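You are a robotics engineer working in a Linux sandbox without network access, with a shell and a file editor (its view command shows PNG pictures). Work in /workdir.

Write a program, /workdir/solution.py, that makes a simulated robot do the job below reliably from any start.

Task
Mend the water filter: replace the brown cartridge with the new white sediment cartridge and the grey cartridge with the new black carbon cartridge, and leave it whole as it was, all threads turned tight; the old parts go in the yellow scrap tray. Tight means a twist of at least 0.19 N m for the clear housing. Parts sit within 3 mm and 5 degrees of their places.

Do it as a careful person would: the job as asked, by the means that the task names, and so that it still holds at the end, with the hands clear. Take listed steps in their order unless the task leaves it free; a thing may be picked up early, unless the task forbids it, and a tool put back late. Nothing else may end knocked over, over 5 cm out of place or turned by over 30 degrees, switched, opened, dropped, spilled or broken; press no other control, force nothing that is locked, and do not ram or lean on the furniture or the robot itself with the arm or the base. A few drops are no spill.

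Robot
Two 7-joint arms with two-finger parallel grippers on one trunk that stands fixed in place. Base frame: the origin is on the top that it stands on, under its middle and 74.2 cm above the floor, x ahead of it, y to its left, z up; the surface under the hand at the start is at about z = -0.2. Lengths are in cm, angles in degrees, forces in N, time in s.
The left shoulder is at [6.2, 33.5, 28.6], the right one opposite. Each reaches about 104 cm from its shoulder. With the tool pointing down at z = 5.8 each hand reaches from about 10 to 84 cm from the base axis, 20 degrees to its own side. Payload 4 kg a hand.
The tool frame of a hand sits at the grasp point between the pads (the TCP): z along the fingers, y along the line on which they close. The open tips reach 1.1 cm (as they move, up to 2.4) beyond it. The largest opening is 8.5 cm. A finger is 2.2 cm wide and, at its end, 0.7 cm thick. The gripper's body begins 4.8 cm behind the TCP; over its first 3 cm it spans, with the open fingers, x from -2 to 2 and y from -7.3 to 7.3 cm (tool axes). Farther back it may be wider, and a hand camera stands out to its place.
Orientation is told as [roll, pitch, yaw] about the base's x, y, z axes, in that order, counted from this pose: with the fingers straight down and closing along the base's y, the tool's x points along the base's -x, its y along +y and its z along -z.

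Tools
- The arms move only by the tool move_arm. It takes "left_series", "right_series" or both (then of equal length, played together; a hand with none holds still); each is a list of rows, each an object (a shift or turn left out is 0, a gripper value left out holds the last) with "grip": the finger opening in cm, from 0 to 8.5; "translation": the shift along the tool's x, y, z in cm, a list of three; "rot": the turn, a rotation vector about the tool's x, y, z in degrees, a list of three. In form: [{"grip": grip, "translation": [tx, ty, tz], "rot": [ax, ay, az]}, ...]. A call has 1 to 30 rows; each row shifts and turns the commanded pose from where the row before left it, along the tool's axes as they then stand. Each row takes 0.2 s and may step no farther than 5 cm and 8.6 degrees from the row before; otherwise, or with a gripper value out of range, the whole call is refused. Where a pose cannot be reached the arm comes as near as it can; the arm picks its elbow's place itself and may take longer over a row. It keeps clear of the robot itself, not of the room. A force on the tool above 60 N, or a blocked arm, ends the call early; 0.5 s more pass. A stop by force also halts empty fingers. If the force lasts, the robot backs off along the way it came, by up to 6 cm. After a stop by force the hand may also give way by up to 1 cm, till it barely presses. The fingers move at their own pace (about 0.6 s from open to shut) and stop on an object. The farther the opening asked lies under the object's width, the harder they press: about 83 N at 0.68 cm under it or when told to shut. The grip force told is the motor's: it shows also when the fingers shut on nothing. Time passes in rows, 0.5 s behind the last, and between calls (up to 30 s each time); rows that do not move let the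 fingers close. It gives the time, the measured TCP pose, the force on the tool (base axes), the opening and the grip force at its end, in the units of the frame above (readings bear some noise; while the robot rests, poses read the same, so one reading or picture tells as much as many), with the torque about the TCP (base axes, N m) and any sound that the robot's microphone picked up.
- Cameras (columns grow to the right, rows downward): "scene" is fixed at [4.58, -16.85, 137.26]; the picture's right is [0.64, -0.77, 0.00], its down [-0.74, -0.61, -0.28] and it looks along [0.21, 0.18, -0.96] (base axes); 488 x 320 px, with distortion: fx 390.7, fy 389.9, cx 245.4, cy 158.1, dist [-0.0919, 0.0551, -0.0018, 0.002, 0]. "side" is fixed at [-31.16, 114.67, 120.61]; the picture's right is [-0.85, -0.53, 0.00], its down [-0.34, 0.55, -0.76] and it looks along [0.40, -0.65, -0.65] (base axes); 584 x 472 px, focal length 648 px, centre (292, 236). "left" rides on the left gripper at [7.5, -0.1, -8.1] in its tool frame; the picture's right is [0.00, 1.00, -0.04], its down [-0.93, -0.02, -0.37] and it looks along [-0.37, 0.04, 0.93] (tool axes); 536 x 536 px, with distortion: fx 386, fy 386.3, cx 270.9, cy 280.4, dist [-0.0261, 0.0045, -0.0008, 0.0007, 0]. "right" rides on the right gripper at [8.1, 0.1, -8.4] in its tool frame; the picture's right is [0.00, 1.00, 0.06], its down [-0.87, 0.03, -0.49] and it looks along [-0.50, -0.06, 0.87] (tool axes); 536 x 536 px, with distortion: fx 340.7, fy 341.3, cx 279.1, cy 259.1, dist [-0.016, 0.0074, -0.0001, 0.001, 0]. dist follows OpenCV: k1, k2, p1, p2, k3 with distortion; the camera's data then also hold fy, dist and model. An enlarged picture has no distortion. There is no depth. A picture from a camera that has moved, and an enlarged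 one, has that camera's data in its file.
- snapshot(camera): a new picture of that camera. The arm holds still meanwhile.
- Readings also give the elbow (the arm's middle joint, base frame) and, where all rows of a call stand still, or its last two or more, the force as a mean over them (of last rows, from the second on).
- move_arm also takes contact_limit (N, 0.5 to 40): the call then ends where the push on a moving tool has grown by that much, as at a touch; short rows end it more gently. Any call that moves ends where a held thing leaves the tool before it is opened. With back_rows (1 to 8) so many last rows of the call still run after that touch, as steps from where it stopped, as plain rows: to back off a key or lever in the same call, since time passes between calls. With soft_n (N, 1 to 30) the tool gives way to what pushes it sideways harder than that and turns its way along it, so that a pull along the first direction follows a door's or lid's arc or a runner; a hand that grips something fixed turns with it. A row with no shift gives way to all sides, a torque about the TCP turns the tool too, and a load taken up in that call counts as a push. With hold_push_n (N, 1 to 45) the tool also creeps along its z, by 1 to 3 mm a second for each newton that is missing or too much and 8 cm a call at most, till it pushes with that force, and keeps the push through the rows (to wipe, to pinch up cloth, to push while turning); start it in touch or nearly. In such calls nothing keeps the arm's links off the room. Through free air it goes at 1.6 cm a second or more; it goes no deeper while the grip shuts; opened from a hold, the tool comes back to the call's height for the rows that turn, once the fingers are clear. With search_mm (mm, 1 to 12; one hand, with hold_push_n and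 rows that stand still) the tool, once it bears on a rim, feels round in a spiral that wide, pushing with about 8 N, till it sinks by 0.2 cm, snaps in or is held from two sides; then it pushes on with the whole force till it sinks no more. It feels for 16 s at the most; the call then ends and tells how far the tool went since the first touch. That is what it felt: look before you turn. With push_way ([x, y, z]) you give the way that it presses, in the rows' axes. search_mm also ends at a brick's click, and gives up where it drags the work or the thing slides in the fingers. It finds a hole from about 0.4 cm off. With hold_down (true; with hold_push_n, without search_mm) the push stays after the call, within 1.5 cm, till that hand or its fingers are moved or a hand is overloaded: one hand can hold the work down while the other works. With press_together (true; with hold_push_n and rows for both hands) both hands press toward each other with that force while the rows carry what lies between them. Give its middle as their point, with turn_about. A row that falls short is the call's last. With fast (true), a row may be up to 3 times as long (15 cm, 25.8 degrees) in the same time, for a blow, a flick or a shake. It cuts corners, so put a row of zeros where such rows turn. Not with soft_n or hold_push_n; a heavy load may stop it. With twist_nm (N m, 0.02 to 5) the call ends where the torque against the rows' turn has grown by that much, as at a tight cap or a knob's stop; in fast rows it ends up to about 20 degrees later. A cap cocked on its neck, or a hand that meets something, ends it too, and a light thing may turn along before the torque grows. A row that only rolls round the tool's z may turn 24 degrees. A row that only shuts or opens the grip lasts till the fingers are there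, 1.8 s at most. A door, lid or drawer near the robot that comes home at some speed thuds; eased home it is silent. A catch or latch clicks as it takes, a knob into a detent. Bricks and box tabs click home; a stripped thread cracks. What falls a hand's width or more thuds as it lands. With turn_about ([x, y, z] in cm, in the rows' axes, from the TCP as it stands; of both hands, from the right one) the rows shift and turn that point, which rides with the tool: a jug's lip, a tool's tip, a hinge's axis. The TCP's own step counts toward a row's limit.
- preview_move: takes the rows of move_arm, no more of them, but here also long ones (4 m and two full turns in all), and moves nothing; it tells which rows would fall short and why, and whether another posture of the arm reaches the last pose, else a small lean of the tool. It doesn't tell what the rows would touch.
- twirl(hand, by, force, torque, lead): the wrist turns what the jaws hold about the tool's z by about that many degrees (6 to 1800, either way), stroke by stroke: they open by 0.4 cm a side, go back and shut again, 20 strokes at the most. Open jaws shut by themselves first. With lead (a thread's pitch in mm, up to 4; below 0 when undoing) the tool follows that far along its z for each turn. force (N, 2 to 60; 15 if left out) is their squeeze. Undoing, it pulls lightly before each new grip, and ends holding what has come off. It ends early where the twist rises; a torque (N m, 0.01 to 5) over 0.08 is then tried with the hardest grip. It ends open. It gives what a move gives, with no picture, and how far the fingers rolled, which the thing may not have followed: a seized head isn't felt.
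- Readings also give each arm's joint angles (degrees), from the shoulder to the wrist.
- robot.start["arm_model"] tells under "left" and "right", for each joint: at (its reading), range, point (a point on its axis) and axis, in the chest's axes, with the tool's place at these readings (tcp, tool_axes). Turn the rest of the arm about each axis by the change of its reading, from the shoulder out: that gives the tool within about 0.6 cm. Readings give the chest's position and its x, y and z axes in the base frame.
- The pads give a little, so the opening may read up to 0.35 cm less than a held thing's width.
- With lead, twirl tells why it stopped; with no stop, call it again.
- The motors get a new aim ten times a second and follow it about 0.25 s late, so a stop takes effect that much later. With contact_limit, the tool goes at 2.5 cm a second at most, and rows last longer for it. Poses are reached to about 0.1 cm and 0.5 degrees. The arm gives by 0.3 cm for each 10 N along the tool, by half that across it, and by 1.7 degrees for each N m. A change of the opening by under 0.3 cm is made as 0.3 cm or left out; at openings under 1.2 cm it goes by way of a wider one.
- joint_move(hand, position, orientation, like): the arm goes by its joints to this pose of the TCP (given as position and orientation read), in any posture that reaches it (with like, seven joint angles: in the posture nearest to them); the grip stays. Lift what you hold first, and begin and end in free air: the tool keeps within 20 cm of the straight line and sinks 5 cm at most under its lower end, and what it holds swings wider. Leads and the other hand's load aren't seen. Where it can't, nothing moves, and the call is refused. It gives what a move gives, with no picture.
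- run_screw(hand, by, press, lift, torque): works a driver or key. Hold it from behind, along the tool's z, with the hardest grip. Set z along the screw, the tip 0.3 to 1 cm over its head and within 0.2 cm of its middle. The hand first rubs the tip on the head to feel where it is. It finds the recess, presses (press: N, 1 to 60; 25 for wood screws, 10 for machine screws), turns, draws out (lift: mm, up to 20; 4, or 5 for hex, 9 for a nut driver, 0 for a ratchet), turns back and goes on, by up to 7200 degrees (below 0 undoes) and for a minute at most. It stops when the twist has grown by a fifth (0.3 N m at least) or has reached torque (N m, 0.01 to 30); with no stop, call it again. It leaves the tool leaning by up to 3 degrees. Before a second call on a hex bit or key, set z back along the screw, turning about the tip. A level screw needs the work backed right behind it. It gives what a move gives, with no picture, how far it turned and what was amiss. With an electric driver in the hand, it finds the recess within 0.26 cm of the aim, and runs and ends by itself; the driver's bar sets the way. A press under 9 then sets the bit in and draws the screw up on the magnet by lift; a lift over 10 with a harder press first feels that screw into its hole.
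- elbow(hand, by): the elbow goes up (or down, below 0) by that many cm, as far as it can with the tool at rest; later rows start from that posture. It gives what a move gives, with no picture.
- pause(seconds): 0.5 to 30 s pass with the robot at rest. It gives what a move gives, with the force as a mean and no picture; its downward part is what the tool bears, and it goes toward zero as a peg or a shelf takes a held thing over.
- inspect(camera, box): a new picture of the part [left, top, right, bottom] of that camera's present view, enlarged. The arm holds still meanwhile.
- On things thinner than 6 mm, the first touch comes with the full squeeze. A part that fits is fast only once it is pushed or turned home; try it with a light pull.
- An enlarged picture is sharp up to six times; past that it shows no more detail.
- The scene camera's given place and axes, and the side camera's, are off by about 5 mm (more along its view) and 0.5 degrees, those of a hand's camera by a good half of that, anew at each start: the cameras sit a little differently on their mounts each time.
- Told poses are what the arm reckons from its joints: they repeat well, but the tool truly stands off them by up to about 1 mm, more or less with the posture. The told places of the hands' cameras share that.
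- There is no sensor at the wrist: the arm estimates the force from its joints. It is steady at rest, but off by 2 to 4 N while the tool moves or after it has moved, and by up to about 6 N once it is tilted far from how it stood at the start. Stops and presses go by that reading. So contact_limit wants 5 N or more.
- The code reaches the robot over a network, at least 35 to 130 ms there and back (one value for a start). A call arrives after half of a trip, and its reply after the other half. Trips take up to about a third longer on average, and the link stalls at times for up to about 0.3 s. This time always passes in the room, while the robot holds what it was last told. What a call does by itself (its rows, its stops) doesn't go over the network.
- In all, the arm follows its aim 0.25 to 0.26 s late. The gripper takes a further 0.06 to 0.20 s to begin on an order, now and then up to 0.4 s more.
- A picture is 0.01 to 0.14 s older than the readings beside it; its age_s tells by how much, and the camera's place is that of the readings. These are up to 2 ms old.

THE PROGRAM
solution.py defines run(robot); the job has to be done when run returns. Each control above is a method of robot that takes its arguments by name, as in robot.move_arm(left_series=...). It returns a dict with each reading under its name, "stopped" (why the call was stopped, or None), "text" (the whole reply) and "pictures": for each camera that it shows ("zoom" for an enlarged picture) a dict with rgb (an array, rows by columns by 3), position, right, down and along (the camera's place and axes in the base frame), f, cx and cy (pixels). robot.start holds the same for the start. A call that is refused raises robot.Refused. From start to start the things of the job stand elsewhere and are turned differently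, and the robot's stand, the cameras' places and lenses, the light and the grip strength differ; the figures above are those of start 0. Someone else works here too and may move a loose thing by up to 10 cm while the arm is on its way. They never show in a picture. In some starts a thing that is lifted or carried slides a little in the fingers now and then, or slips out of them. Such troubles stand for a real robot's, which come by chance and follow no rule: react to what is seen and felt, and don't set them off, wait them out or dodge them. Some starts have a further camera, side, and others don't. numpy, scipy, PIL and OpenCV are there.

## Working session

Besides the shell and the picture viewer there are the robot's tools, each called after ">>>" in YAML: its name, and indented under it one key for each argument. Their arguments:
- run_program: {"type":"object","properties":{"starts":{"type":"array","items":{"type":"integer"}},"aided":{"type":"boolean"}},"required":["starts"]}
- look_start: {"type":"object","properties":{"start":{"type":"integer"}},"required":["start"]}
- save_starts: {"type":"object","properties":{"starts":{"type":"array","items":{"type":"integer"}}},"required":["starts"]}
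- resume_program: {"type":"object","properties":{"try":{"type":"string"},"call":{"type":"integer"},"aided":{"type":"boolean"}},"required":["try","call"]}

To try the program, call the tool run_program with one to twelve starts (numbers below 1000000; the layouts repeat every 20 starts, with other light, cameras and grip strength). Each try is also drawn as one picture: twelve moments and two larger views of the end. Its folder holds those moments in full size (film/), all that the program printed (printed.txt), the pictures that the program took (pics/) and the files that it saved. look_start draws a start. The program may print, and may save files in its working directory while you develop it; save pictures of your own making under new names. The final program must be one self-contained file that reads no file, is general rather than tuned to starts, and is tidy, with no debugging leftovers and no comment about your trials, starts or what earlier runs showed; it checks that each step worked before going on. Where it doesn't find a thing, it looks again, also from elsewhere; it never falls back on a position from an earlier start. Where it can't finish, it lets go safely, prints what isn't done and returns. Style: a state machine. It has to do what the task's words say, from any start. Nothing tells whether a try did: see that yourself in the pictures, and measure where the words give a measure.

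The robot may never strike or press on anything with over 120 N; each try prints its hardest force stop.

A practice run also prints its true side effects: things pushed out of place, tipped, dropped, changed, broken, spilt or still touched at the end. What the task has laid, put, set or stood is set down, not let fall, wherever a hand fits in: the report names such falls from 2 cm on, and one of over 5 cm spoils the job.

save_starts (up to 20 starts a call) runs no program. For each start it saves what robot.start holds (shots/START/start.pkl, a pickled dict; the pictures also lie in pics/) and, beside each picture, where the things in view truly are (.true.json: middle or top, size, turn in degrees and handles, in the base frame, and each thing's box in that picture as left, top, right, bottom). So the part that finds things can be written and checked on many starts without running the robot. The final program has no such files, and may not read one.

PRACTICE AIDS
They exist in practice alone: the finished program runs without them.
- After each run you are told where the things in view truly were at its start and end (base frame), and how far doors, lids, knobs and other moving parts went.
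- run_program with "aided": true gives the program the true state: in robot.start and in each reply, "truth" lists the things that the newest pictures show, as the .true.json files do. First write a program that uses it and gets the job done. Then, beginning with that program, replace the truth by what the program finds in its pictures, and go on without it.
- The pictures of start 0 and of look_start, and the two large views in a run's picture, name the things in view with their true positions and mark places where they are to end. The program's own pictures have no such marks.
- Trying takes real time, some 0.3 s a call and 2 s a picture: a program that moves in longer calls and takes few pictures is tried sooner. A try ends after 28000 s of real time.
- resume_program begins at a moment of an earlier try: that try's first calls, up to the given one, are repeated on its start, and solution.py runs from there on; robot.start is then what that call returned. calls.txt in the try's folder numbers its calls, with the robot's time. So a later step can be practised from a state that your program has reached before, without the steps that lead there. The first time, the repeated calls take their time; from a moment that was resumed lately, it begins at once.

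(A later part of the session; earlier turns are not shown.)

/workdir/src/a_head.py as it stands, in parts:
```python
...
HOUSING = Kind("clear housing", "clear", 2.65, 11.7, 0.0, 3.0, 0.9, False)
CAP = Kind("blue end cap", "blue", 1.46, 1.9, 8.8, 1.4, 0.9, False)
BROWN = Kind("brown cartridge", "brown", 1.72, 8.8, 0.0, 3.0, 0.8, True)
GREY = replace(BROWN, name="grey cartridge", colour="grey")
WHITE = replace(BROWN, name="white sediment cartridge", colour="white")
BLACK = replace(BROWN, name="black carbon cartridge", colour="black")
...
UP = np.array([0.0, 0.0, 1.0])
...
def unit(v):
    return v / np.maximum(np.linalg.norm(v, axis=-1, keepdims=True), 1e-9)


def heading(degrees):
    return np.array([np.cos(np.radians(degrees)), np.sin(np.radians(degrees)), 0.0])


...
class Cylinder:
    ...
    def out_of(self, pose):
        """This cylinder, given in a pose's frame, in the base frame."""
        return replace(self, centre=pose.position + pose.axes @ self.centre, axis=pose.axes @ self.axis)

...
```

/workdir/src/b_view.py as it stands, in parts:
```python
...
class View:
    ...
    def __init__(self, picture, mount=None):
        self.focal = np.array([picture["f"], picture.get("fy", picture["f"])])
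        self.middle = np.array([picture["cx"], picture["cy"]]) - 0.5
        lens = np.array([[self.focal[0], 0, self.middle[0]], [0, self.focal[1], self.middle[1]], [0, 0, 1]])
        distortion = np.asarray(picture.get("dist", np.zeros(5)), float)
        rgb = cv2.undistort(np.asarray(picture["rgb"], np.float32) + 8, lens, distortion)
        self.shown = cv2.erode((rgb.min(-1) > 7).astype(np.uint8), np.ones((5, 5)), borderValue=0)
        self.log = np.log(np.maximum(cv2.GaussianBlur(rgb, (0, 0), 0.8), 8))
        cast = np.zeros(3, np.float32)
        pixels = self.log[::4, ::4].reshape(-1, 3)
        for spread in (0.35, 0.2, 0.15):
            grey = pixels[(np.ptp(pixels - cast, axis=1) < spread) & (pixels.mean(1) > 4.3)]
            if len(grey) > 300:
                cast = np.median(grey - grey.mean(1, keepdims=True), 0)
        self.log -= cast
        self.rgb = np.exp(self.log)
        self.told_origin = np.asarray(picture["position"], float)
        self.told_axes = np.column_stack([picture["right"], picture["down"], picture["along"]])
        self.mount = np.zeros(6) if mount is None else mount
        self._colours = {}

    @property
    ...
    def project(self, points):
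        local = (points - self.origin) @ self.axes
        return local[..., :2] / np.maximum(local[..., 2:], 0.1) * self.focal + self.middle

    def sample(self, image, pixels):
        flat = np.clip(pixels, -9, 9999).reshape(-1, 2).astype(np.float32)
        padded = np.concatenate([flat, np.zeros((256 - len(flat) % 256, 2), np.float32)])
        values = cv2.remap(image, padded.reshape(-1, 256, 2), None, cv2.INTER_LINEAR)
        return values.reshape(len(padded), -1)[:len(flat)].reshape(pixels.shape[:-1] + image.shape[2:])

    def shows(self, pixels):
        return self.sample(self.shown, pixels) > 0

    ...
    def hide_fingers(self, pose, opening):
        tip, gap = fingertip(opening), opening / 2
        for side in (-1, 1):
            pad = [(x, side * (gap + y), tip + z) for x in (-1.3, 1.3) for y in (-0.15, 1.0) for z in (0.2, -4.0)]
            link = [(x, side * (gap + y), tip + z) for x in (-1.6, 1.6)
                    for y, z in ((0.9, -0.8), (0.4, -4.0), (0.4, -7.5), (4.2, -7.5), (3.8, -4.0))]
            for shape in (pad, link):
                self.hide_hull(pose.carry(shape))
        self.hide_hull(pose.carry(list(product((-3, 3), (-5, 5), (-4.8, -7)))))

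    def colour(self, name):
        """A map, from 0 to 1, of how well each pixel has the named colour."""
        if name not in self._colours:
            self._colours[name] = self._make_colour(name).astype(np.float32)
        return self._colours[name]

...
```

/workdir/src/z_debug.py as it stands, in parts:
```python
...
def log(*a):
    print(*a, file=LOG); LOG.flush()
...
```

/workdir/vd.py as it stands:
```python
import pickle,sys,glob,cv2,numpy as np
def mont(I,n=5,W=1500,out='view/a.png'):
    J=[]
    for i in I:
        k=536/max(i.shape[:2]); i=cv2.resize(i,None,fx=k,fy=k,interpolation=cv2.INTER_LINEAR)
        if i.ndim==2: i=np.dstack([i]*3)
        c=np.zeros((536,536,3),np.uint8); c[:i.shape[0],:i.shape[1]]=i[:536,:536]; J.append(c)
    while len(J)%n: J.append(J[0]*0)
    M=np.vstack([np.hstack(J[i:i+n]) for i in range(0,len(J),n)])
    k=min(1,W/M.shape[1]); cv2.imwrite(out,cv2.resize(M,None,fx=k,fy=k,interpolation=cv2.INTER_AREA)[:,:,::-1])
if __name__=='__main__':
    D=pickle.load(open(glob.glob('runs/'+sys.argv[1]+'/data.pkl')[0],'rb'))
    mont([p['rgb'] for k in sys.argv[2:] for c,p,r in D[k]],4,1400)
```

```bash
cd /workdir; ls runs; ls runs/014_start0; ls runs/014_start0/pics | wc -l; nproc; free -g
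```

```text
003_start0
004_start0
005_start0
006_start0
007_start0
008_start0
009_start0
010_start0
011_start0
012_start10
012_start4
012_start7
012_start9
013_start100
013_start101
013_start102
013_start105
013_start106
013_start111
013_start114
013_start115
013_start116
013_start130
014_start0
014_start7
015_start0
015_start3
calls.txt
film
film.png
log.txt
pics
printed.txt
rec.pkl
solution.py
192
2
               total        used        free      shared  buff/cache   available
Mem:               3           0           3           0           0           3
Swap:              0           0           0
```

```bash
cd /workdir && rm extra.py && cat > rd.py <<'E'
from dev import *
import json
from PIL import Image
def load(run):
    run=glob.glob('/workdir/runs/'+run)[0]; D=pickle.load(open(run+'/rec.pkl','rb')); D['run']=run; return D
def pic(D,m):
    b=f"{D['run']}/pics/{m['n']:03d}_{m['cam']}"; p=json.load(open(b+'.json')); p['rgb']=np.array(Image.open(b+'.png').convert('RGB')); return p
E
python3 - <<'E'
import sys; sys.path.insert(0,'/workdir')
from rd import *
for run in ('014_start0','014_start7','015_start3'):
    D=load(run)
    print(run,[(i,r['what'],r.get('part'),[m['n'] for m in r['views']][:3]) for i,r in enumerate(D['rec'])])
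D=load('014_start0')
print(pic(D,D['rec'][3]['views'][0]).keys())
print(D['rec'][3]['views'][0]['reading'].keys())
print(D['rec'][3]['views'][0]['truth'])
E
```

```text
014_start0 [(0, 'search', 3, [2, 4, 6]), (1, 'search', 7, [2, 4, 6]), (2, 'filter', None, [47, 49]), (3, 'filter', None, [57, 60]), (4, 'load', None, [97]), (5, 'filter', None, [104, 107]), (6, 'load', None, [143]), (7, 'filter', None, [150, 153]), (8, 'load', None, [161]), (9, 'filter', None, [168, 171]), (10, 'load', None, [179]), (11, 'filter', None, [192, 195]), (12, 'tray', None, [202, 204]), (13, 'load', None, [207]), (14, 'track', 3, [214, 217]), (15, 'filter', None, [223, 226]), (16, 'load', None, [227]), (17, 'filter', None, [239, 242]), (18, 'tray', None, [249, 251]), (19, 'load', None, [253]), (20, 'track', 7, [262, 265]), (21, 'filter', None, [271, 274]), (22, 'load', None, [275]), (23, 'track', 1, [285, 288]), (24, 'filter', None, [295, 298]), (25, 'load', None, [299]), (26, 'track', 5, [310, 313]), (27, 'filter', None, [320, 323]), (28, 'load', None, [324]), (29, 'track', 0, [335, 338]), (30, 'filter', None, [344, 347]), (31, 'load', None, [348]), (32, 'track', 4, [360, 363]), (33, 'load', None, [370]), (34, 'track', 4, [380, 383]), (35, 'filter', None, [389, 392]), (36, 'load', None, [393]), (37, 'filter', None, [405, 407]), (38, 'filter', None, [418, 421]), (39, 'filter', None, [461, 464]), (40, 'filter', None, [474, 477]), (41, 'filter', None, [487, 490]), (42, 'filter', None, [500, 503]), (43, 'filter', None, [513, 516]), (44, 'filter', None, [526, 529])]
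014_start7 [(0, 'search', 3, [2, 4, 6]), (1, 'search', 7, [2, 4, 6]), (2, 'track', 7, [47, 50]), (3, 'search', 7, []), (4, 'lost', 7, [59, 61, 63]), (5, 'track', 7, [66, 69])]
015_start3 [(0, 'filter', None, [7, 9]), (1, 'filter', None, [17, 20]), (2, 'load', None, [53]), (3, 'load', None, [56]), (4, 'load', None, [74]), (5, 'load', None, [94]), (6, 'load', None, [109]), (7, 'load', None, [127])]Traceback (most recent call last):
  File "<stdin>", line 7, in <module>
  File "/workdir/rd.py", line 7, in pic
    b=f"{D['run']}/pics/{m['n']:03d}_{m['cam']}"; p=json.load(open(b+'.json')); p['rgb']=np.array(Image.open(b+'.png').convert('RGB')); return p
                                                              ~~~~^^^^^^^^^^^
FileNotFoundError: [Errno 2] No such file or directory: '/workdir/runs/014_start0/pics/057_left.json'
```

```bash
cd /workdir && ls runs/014_start0/pics | tr '\n' ' ' | cut -c1-1500; echo; ls runs/014_start7/pics | tr '\n' ' ' | cut -c1-700; grep -n snapshot runs/014_start0/calls.txt | head -30 | cut -c1-80 | tr '\n' ';'
```

```text
000_left.json 000_left.png 000_right.json 000_right.png 000_scene.json 000_scene.png 000_side.json 000_side.png 002_right.json 002_right.png 005_right.json 005_right.png 008_right.json 008_right.png 011_right.json 011_right.png 013_left.json 013_left.png 016_left.json 016_left.png 019_left.json 019_left.png 022_left.json 022_left.png 029_left.json 029_left.png 032_left.json 032_left.png 035_left.json 035_left.png 037_left.json 037_left.png 040_left.json 040_left.png 048_right.json 048_right.png 051_right.json 051_right.png 054_right.json 054_right.png 057_right.json 057_right.png 059_right.json 059_right.png 060_scene.json 060_scene.png 063_right.json 063_right.png 066_right.json 066_right.png 076_left.json 076_left.png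 080_left.json 080_left.png 124_left.json 124_left.png 132_left.json 132_left.png 135_left.json 135_left.png 176_left.json 176_left.png 184_left.json 184_left.png 187_left.json 187_left.png 196_left.json 196_left.png 204_left.json 204_left.png 207_left.json 207_left.png 216_left.json 216_left.png 230_left.json 230_left.png 234_left.json 234_left.png 241_left.json 241_left.png 244_left.json 244_left.png 247_left.json 247_left.png 254_left.json 254_left.png 258_left.json 258_left.png 264_left.json 264_left.png 267_left.json 267_left.png 268_left.json 268_left.png 281_right.json 281_right.png 285_right.json 285_right.png 292_right.json 292_right.png 294_right.json 294_right.png 296_right.json 296_right.png 306_left.json 306_left.png 309_left.json 309_left.png 316_

000_left.json 000_left.png 000_right.json 000_right.png 000_scene.json 000_scene.png 000_side.json 000_side.png 002_left.json 002_left.png 005_left.json 005_left.png 008_left.json 008_left.png 011_left.json 011_left.png 013_right.json 013_right.png 016_right.json 016_right.png 019_right.json 019_right.png 022_right.json 022_right.png 029_left.json 029_left.png 032_left.json 032_left.png 035_left.json 035_left.png 037_left.json 037_left.png 040_left.json 040_left.png 048_right.json 048_right.png 051_right.json 051_right.png 054_right.json 054_right.png 057_right.json 057_right.png 059_right.json 059_right.png 060_scene.json 060_scene.png 064_right.json 064_right.png 068_right.json 068_right.p
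2:2 2.4 s snapshot;4:4 8.0 s snapshot;6:6 13.4 s snapshot;8:8 18.9 s snapshot;10:10 20.9 s snapshot;12:12 26.5 s snapshot;14:14 32.0 s snapshot;16:16 37.5 s snapshot;21:21 51.2 s snapshot;23:23 58.2 s snapshot;25:25 65.3 s snapshot;27:27 69.1 s snapshot;29:29 72.4 s snapshot;35:35 87.0 s snapshot;37:37 94.0 s snapshot;39:39 101.0 s snapshot;41:41 106.4 s snapshot;43:43 110.2 s snapshot;44:44 113.6 s snapshot;47:47 118.5 s snapshot;49:49 121.3 s snapshot;57:57 144.0 s snapshot;60:60 150.8 s snapshot;97:97 226.7 s snapshot;104:104 238.8 s snapshot;107:107 245.8 s snapshot;143:143 321.1 s snapshot;150:150 335.3 s snapshot;153:153 342.6 s snapshot;161:161 360.7 s snapshot;
```

```bash
cd /workdir && cat > rd.py <<'E'
from dev import *
import json,os,re
from PIL import Image
def load(run):
    run=glob.glob('/workdir/runs/'+run)[0]; D=pickle.load(open(run+'/rec.pkl','rb')); D['run']=run
    files=sorted((f[:-4] for f in glob.glob(run+'/pics/*.png') if not os.path.basename(f).startswith('000')),key=lambda f:int(os.path.basename(f).split('_')[0]))
    ns=[int(l.split()[0]) for l in open(run+'/log.txt') if re.match(r'\d+ snapshot',l)]
    D['file']=dict(zip(ns,files[-len(ns):] if len(files)>=len(ns) else files)); return D
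def pic(D,m):
    b=D['file'][m['n']]; assert b.endswith(m['cam']),(b,m['cam']); p=json.load(open(b+'.json')); p['rgb']=np.array(Image.open(b+'.png').convert('RGB')); return p
E
python3 - <<'E'
import sys; sys.path.insert(0,'/workdir')
from rd import *
D=load('014_start0')
print({k:v for k,v in pic(D,D['rec'][3]['views'][0]).items() if k!='rgb'})
print(D['rec'][3]['views'][0]['reading'].keys())
print(D['rec'][3]['views'][0]['truth'])
mont([pic(D,r['views'][0])['rgb'] for r in D['rec'] if r['what']=='load'],5,1900)
E
```

```text
{'position': [31.53, 2.48, 29.2], 'right': [-0.6928, 0.7197, 0.046], 'down': [0.682, 0.633, 0.3663], 'along': [0.2344, 0.2851, -0.9294], 'f': 386.0, 'cx': 270.9, 'cy': 280.4, 'fy': 386.3, 'dist': [-0.0261, 0.0045, -0.0008, 0.0007, 0], 'model': 'radial', 'age_s': 0.089}
dict_keys(['left_position', 'left_orientation', 'left_contact_force', 'left_wrist_torque', 'left_width', 'left_grip_force', 'left_joint angles', 'left_elbow', 'right_position', 'right_orientation', 'right_contact_force', 'right_wrist_torque', 'right_width', 'right_grip_force', 'right_joint angles', 'right_elbow', 'left_mean force', 'right_mean force', 'right_still pressing with'])
[{'name': 'white sediment cartridge', 'centre': [32.8, 34.4, 5.2], 'size': [3.5, 3.3, 8.8], 'yaw': -34.0, 'tilt': 0, 'foot_top_z': [0.8, 9.6]}, {'name': 'black carbon cartridge', 'centre': [51.3, 29.2, 4.2], 'size': [3.5, 3.3, 8.8], 'yaw': -144.0, 'tilt': 0, 'foot_top_z': [-0.2, 8.6]}, {'name': 'blue end cap', 'centre': [36.8, 7.7, 14.2], 'size': [3.0, 3.0, 1.9], 'yaw': -87.0, 'tilt': 0, 'foot_top_z': [13.3, 15.2]}, {'name': 'clear housing', 'centre': [36.8, 7.7, 10.5], 'size': [5.4, 5.3, 11.7], 'yaw': 164.0, 'tilt': 0, 'foot_top_z': [4.7, 16.3]}, {'name': 'blue end cap', 'centre': [37.3, -2.5, 14.2], 'size':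 [3.0, 3.0, 1.9], 'yaw': -87.0, 'tilt': 0, 'foot_top_z': [13.3, 15.2]}, {'name': 'clear housing', 'centre': [37.3, -2.5, 10.4], 'size': [5.4, 5.3, 11.7], 'yaw': -18.0, 'tilt': 0, 'foot_top_z': [4.5, 16.2]}, {'name': 'brown cartridge', 'centre': [36.8, 7.7, 8.9], 'size': [3.5, 3.3, 8.8], 'yaw': -87.0, 'tilt': 0, 'foot_top_z': [4.5, 13.3]}, {'name': 'grey cartridge', 'centre': [37.3, -2.5, 8.9], 'size': [3.5, 3.3, 8.8], 'yaw': -87.0, 'tilt': 0, 'foot_top_z': [4.5, 13.3]}, {'name': 'scrap', 'top': [30.2, -20.8, 1.2], 'size': [12.5, 13.7], 'yaw': 71.0}, {'name': 'water filter base', 'centre': [37.1, 1.5, 7.7], 'size': [28.6, 10.2, 13.8], 'yaw': -87.0, 'tilt': 0, 'foot_top_z': [0.8, 14.6]}, {'name': 'grey board', 'centre': [30.7, 3.5, 0.3], 'size': [66.6, 26.1, 1.0], 'yaw': -94.0, 'tilt': 0, 'foot_top_z': [-0.2, 0.8]}, {'name': 'water filter leaflet', 'centre': [55.3, 0.5, 13.1], 'size': [42.0, 19.3, 26.5], 'yaw': -94.0, 'tilt': 0, 'foot_top_z': [-0.2, 26.3]}, {'name': 'yellow scrap tray', 'centre': [30.2, -20.8, 2.0], 'size': [13.1, 14.3, 2.4], 'yaw': 71.0, 'tilt': 0, 'foot_top_z': [0.8, 3.2]}]
```

View /workdir/view/a.png

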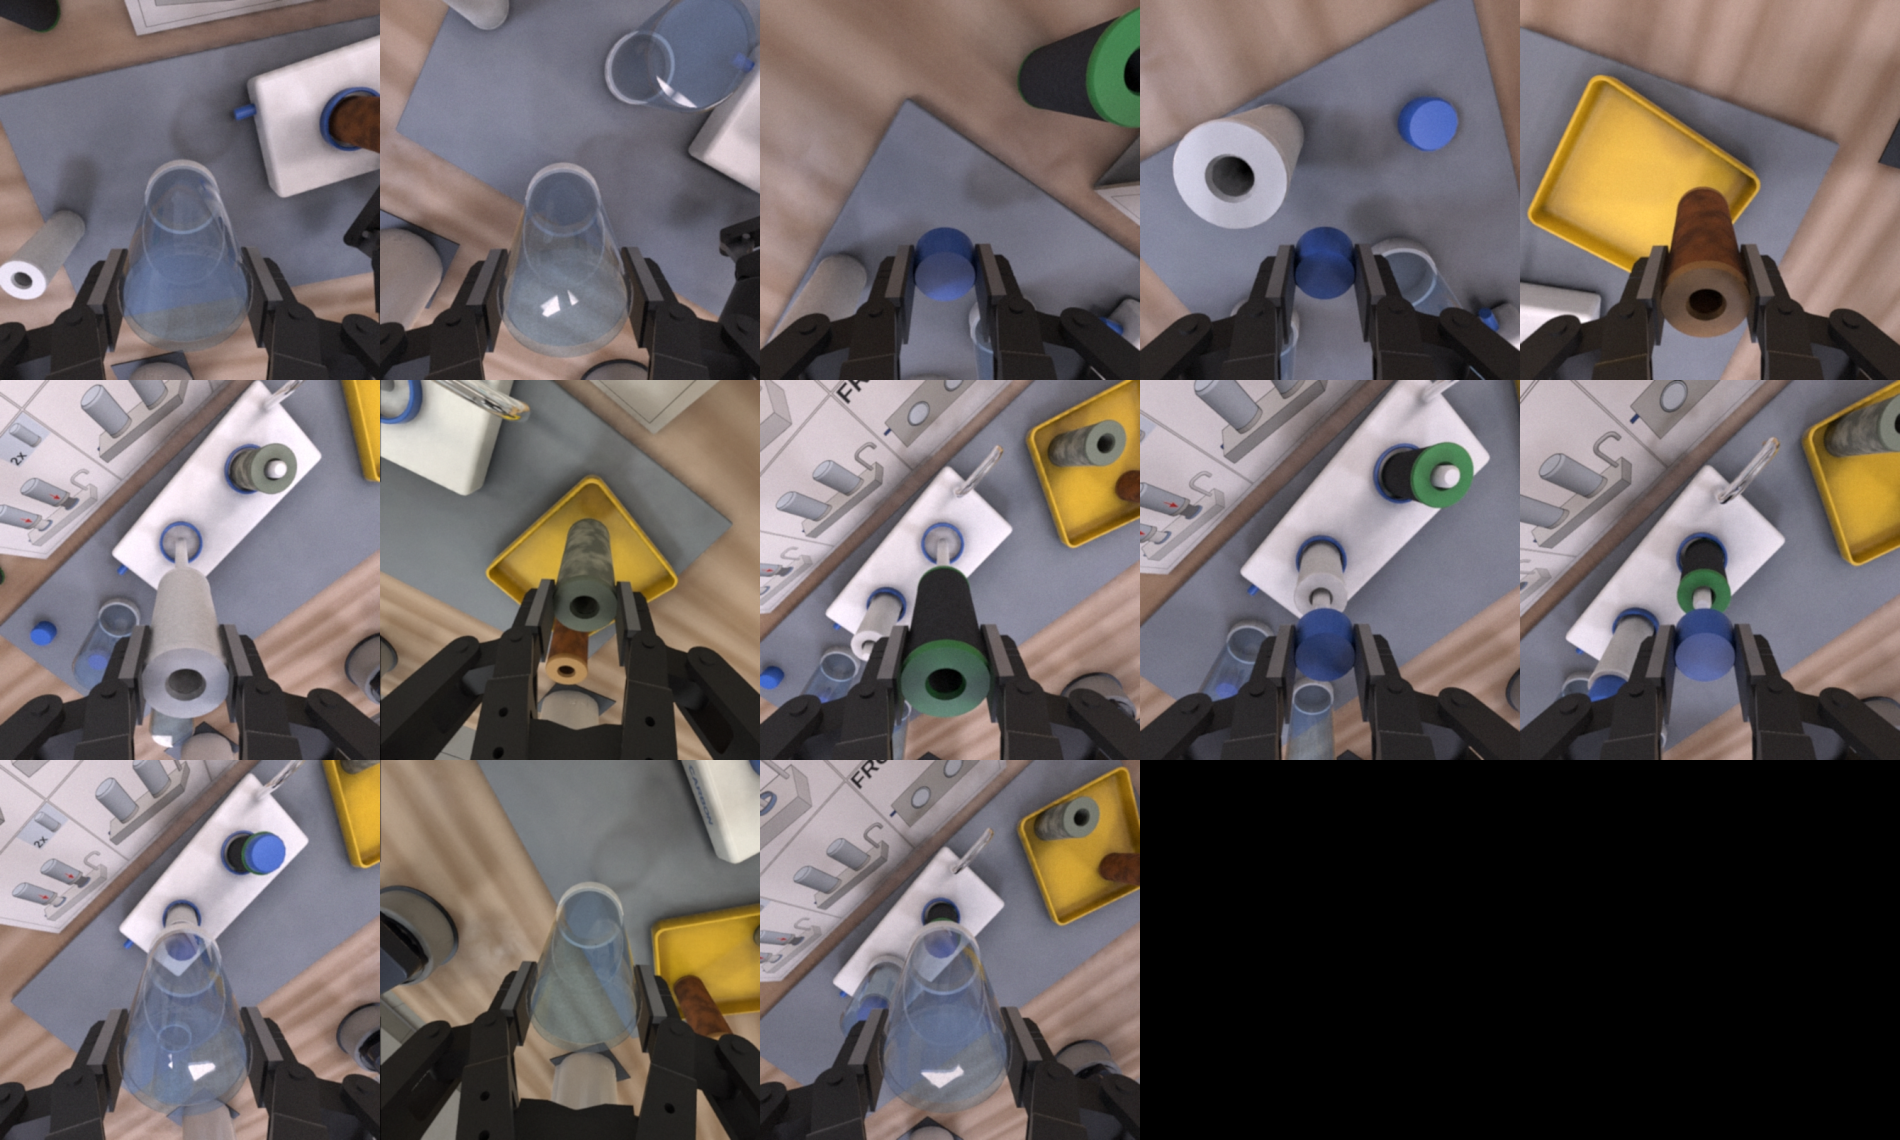

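```bash
cd /workdir && python3 - <<'E'
import sys; sys.path.insert(0,'/workdir')
from rd import *
D=load('014_start0'); E=load('014_start7')
I=[pic(D,m)['rgb'] for r in D['rec'] if r['what']=='track' for m in r['views']]+[pic(E,m)['rgb'] for r in E['rec'][2:] for m in r['views']]
mont(I[:20],5,1900)
E
```

```text
(no output)
```

View /workdir/view/a.png

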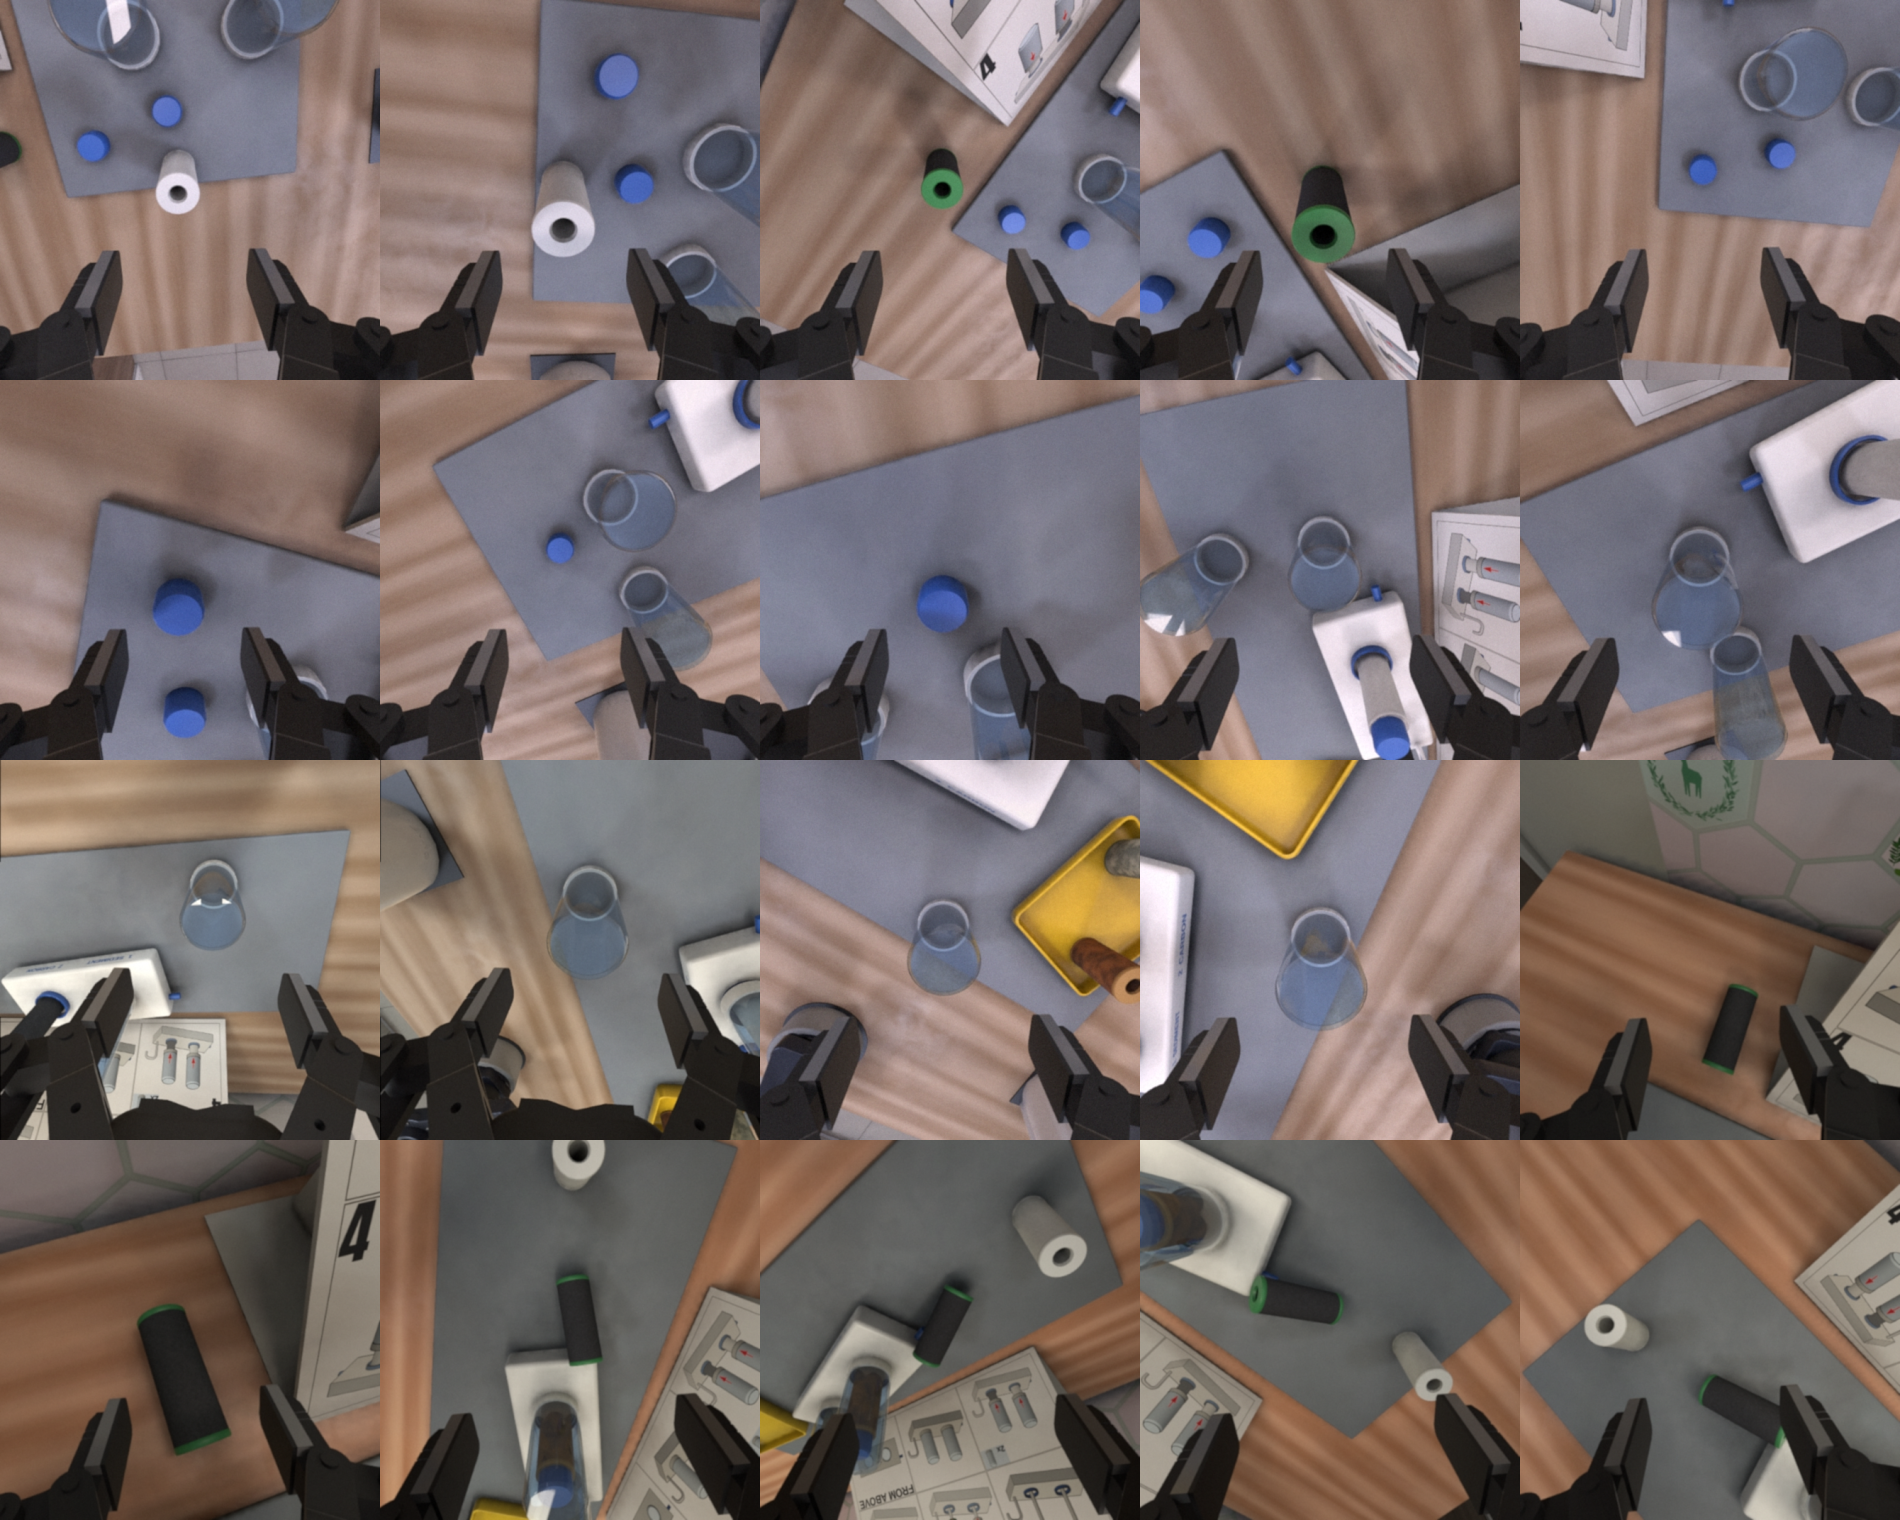

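```bash
cd /workdir && cat >> rd.py <<'E'
def vw(D,m,st=None):
    st=st or D['end']; return mk(m['cam'],pic(D,m),m['reading'],st['mounts'])
E
python3 - <<'E'
import sys; sys.path.insert(0,'/workdir')
from rd import *
D=load('014_start0'); E=load('015_start3')
ms=[(D,D['rec'][i]['views'][j]) for i,j in ((29,1),(32,0),(34,0),(31,0),(4,0))]+[(E,E['rec'][3]['views'][0])]
I=[];J=[]
for X,m in ms:
    v=vw(X,m)
    fine=cv2.GaussianBlur(v.rgb,(0,0),0.7); fine=fine-cv2.GaussianBlur(fine,(0,0),4)*0
    dx,dy=cv2.Sobel(fine,-1,1,0)/8,cv2.Sobel(fine,-1,0,1)/8
    E2=np.dstack([(dx*dx-dy*dy).mean(-1),(2*dx*dy).mean(-1)]); p=np.linalg.norm(E2,axis=-1)
    print(np.sqrt(np.percentile(p,[25,50,75,90])))
    ridge=p-cv2.morphologyEx(p,cv2.MORPH_OPEN,np.ones((5,5)))
    floor=1.5**2+6*np.percentile(p,30)
    w=ridge/(cv2.dilate(p,np.ones((5,5)))+floor)
    I.append(img(v)); J.append((np.clip(w,0,1)*255).astype(np.uint8))
mont(I[:3]+J[:3]+I[3:]+J[3:],3,1400)
E
```

```text
[0.49 0.83 1.68 4.4 ]
[0.37 0.75 1.94 5.7 ]
[0.56 1.01 2.06 4.23]
[0.6  1.26 3.12 7.45]
[0.54 0.96 2.01 5.12]
[0.34 0.76 2.25 6.33]
```

View /workdir/view/a.png

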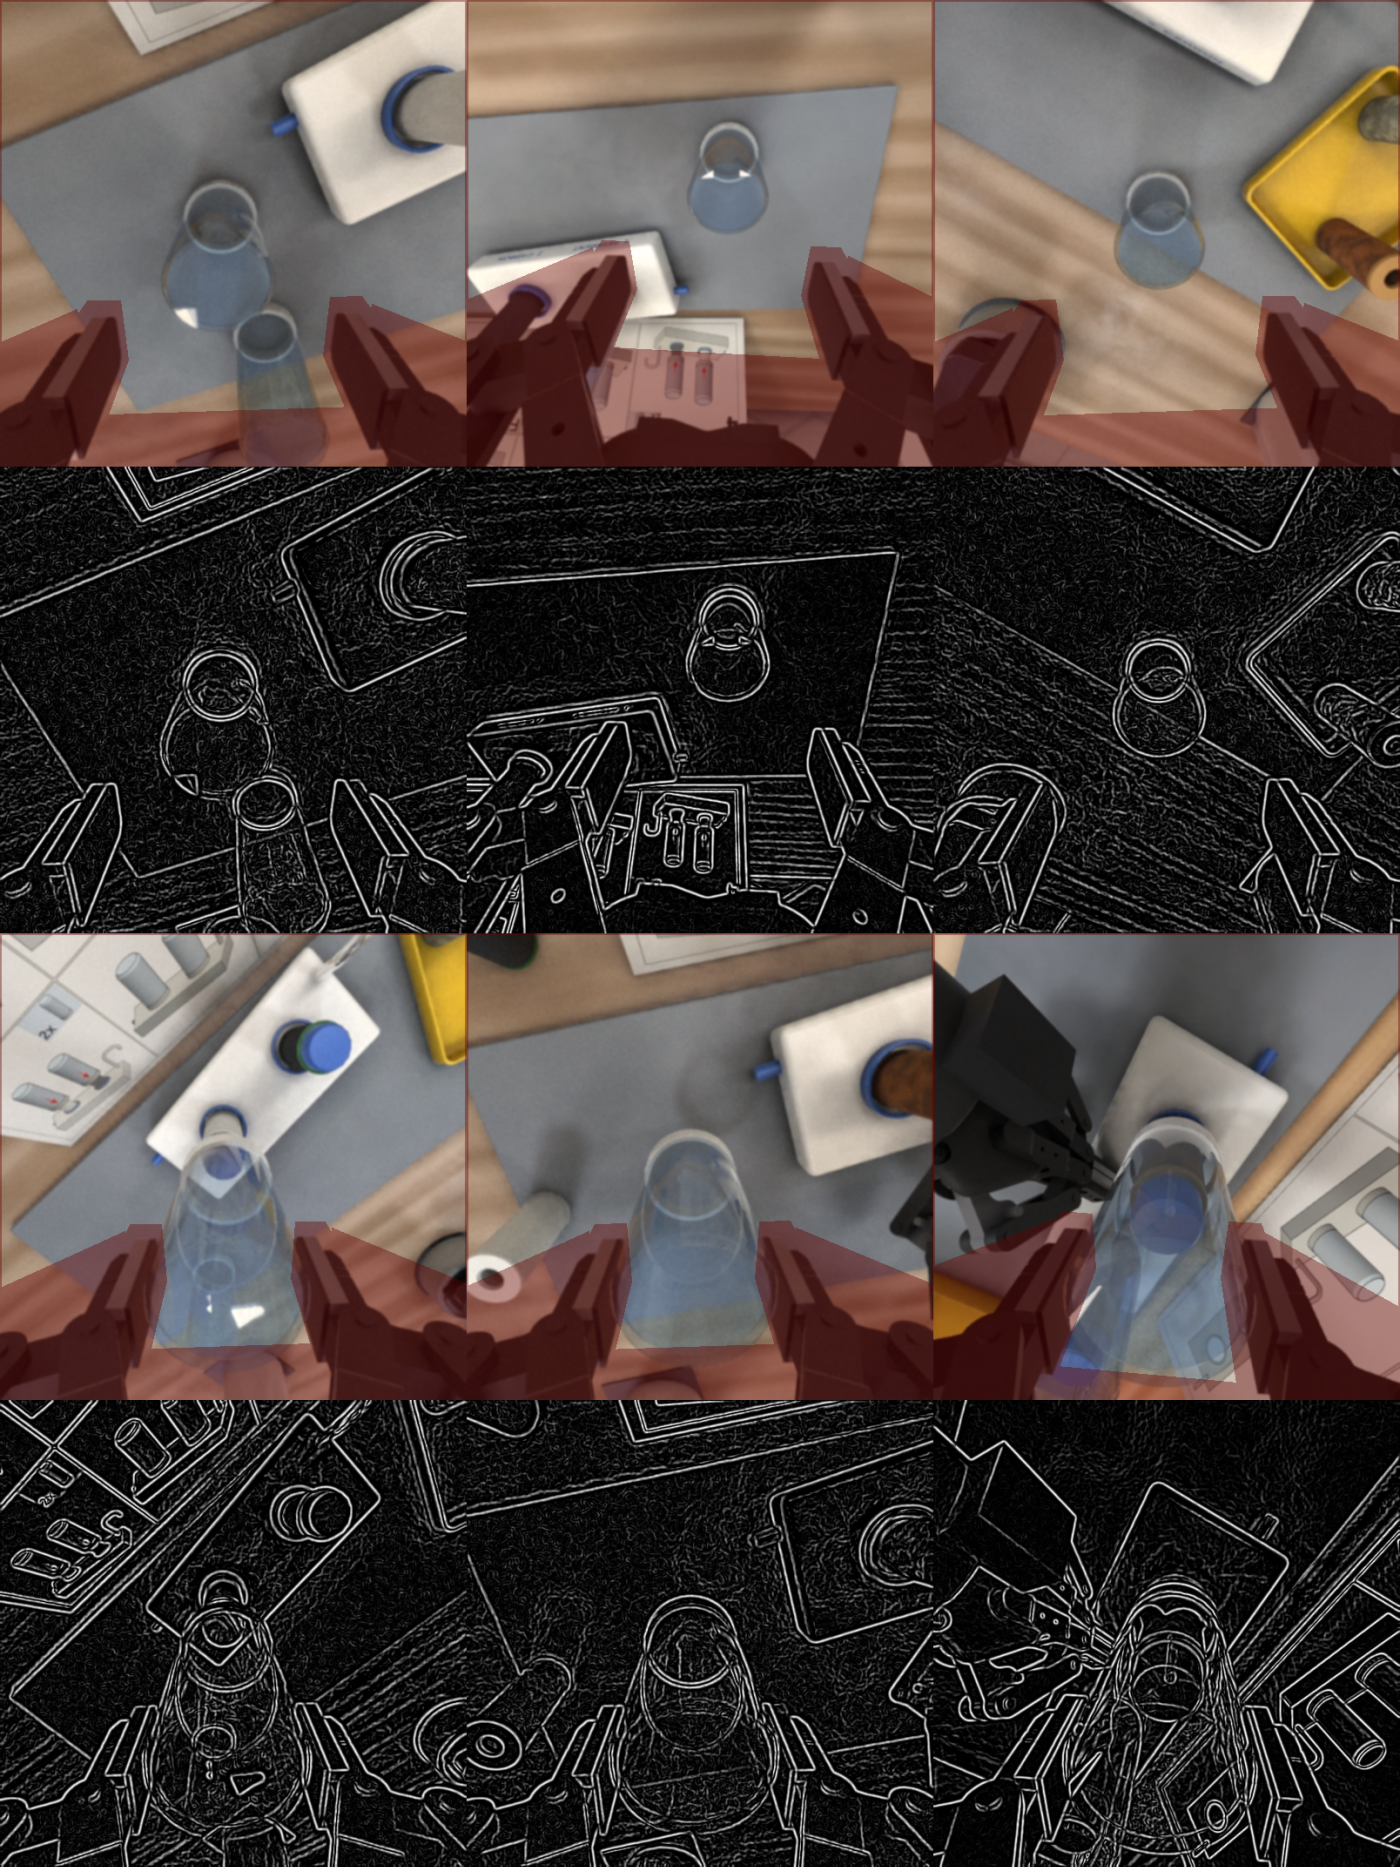

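```bash
cd /workdir && python3 - <<'E'
import re
p='src/b_view.py'; s=open(p).read()
s=s.replace("self._colours = {}\n","self._colours, self._edges = {}, {}\n")
s=s.replace("product((-3, 3), (-5, 5), (-4.8, -7))","product((-2.1, 2.1), (-5, 5), (-4.8, -7))")
s=s.replace('''    def colour(self, name):
''','''    def edges(self, spread):
        """A map of edges, faint or strong alike, spread over so many pixels.

        Each pixel holds a vector at twice the angle of the edge's normal, of length 1 on a clear edge.
        """
        if 0 not in self._edges:
            smooth, patch = cv2.GaussianBlur(self.rgb, (0, 0), 0.7), np.ones((5, 5))
            dx, dy = cv2.Sobel(smooth, -1, 1, 0) / 8, cv2.Sobel(smooth, -1, 0, 1) / 8
            doubled = np.dstack([(dx * dx - dy * dy).mean(-1), (2 * dx * dy).mean(-1)])
            power = np.linalg.norm(doubled, axis=-1)
            ridge = power - cv2.morphologyEx(power, cv2.MORPH_OPEN, patch)
            grain = 2 + 6 * float(np.percentile(power[::3, ::3], 30))
            self._edges[0] = unit(doubled) * (ridge / (cv2.dilate(power, patch) + grain))[..., None]
        if spread not in self._edges:
            wide = cv2.GaussianBlur(self._edges[0], (0, 0), spread) * float(np.hypot(spread, 1))
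            self._edges[spread] = wide / np.maximum(np.linalg.norm(wide, axis=-1, keepdims=True), 1)
        return self._edges[spread]

    def colour(self, name):
''')
open(p,'w').write(s)
E
cat >> rd.py <<'E'
KINDS=[HOUSING,CAP,BROWN,WHITE,HOUSING,CAP,GREY,BLACK]
def tshape(m,kind,near,s):
    c=tt(m['truth'],kind.name)
    if not c: return None
    t=min(c,key=lambda t:np.linalg.norm(np.array(t['centre'])-near))
    sh=Cylinder(np.array(t['centre'],float),UP if t['tilt']<45 else -UP if t['tilt']>135 else heading(t['yaw']+90),kind.radius*s,kind.height*s); sh.tilt=t['tilt']; return sh
E
python3 - <<'E'
import sys; sys.path.insert(0,'/workdir')
from rd import *
D=load('014_start0'); s=D['end']['scale']
acc={}
def add(key,v,foot,H):
    R,Z=np.meshgrid(np.arange(0.2,3.2,0.02),np.arange(H+0.8,-0.8,-0.02))
    out=[]
    for half in (1,-1):
        f=unit((v.origin-foot)*[1,1,0])*half; a=np.radians(np.linspace(-84,84,15)); rad=np.cos(a)[:,None]*f+np.sin(a)[:,None]*np.cross(UP,f)
        P=foot+Z[...,None,None]*UP+R[...,None,None]*rad; px=v.project(P); t=unit(v.project(P+0.01*np.cross(UP,rad))-px)
        e=v.sample(v.edges(0),px); sh=v.shows(px); sc=-(e[...,0]*(t[...,0]**2-t[...,1]**2)+e[...,1]*2*t[...,0]*t[...,1])
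        out.append([(sc*sh).sum(-1),sh.sum(-1)])
    acc[key]=acc.get(key,0)+np.array(out)
for r in D['rec']:
    if r['what']=='track':
        k=KINDS[r['part']]
        for m in r['views']:
            sh=tshape(m,k,r['state']['parts'][r['part']][1]['centre'],s); add(k.colour,vw(D,m),sh.foot,sh.height)
    if r['what']=='load':
        m=r['views'][0]; i,l=r['state']['loads'][m['cam']]; k=KINDS[i]; v=vw(D,m); sh=tshape(m,k,Cylinder(**l).out_of(v.pose).centre,s)
        if k in(HOUSING,CAP): add('L'+k.colour,v,sh.foot,sh.height)
cols=[]
for k,a in acc.items():
    m=a[:,0]/np.maximum(a[:,1],1); im=np.clip(np.dstack([m[0],m[1],np.minimum(m[0],m[1])])*330,0,255).astype(np.uint8)
    c=np.zeros((680,160,3),np.uint8); c[-len(im):,:im.shape[1]]=im; cv2.putText(c,k,(2,14),0,0.5,(255,255,255)); cols.append(c)
    tot=a[:,0].sum(0)/np.maximum(a[:,1].sum(0),1); pk=(tot==cv2.dilate(tot,np.ones((11,11))))&(tot>0.33)
    print(k,[(round(0.2+0.02*j,2),round(-0.8+0.02*(len(tot)-i),2),round(tot[i,j],2)) for i,j in sorted(zip(*np.nonzero(pk)),key=lambda x:-tot[x])[:9]].__repr__().replace('np.float64',''))
cv2.imwrite('view/a.png',cv2.resize(np.hstack(cols),None,fx=1.3,fy=1.3)[:,:,::-1]); print(s)
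E
```

```text
Lclear [((2.8), (0.52), (0.36)), ((2.46), (1.76), (0.35)), ((2.38), (1.36), (0.35))]
Lblue []
white [((1.7), (8.96), (0.57)), ((0.74), (9.0), (0.42)), ((0.62), (8.72), (0.42))]
black [((0.68), (8.96), (0.42)), ((1.7), (8.82), (0.4)), ((0.62), (8.56), (0.35)), ((1.84), (8.58), (0.33))]
blue [((1.3), (2.0), (0.45))]
clear [((2.38), (1.38), (0.62)), ((2.76), (1.22), (0.5)), ((2.46), (2.04), (0.48)), ((2.7), (0.48), (0.46))]
0.9960519871658113
```

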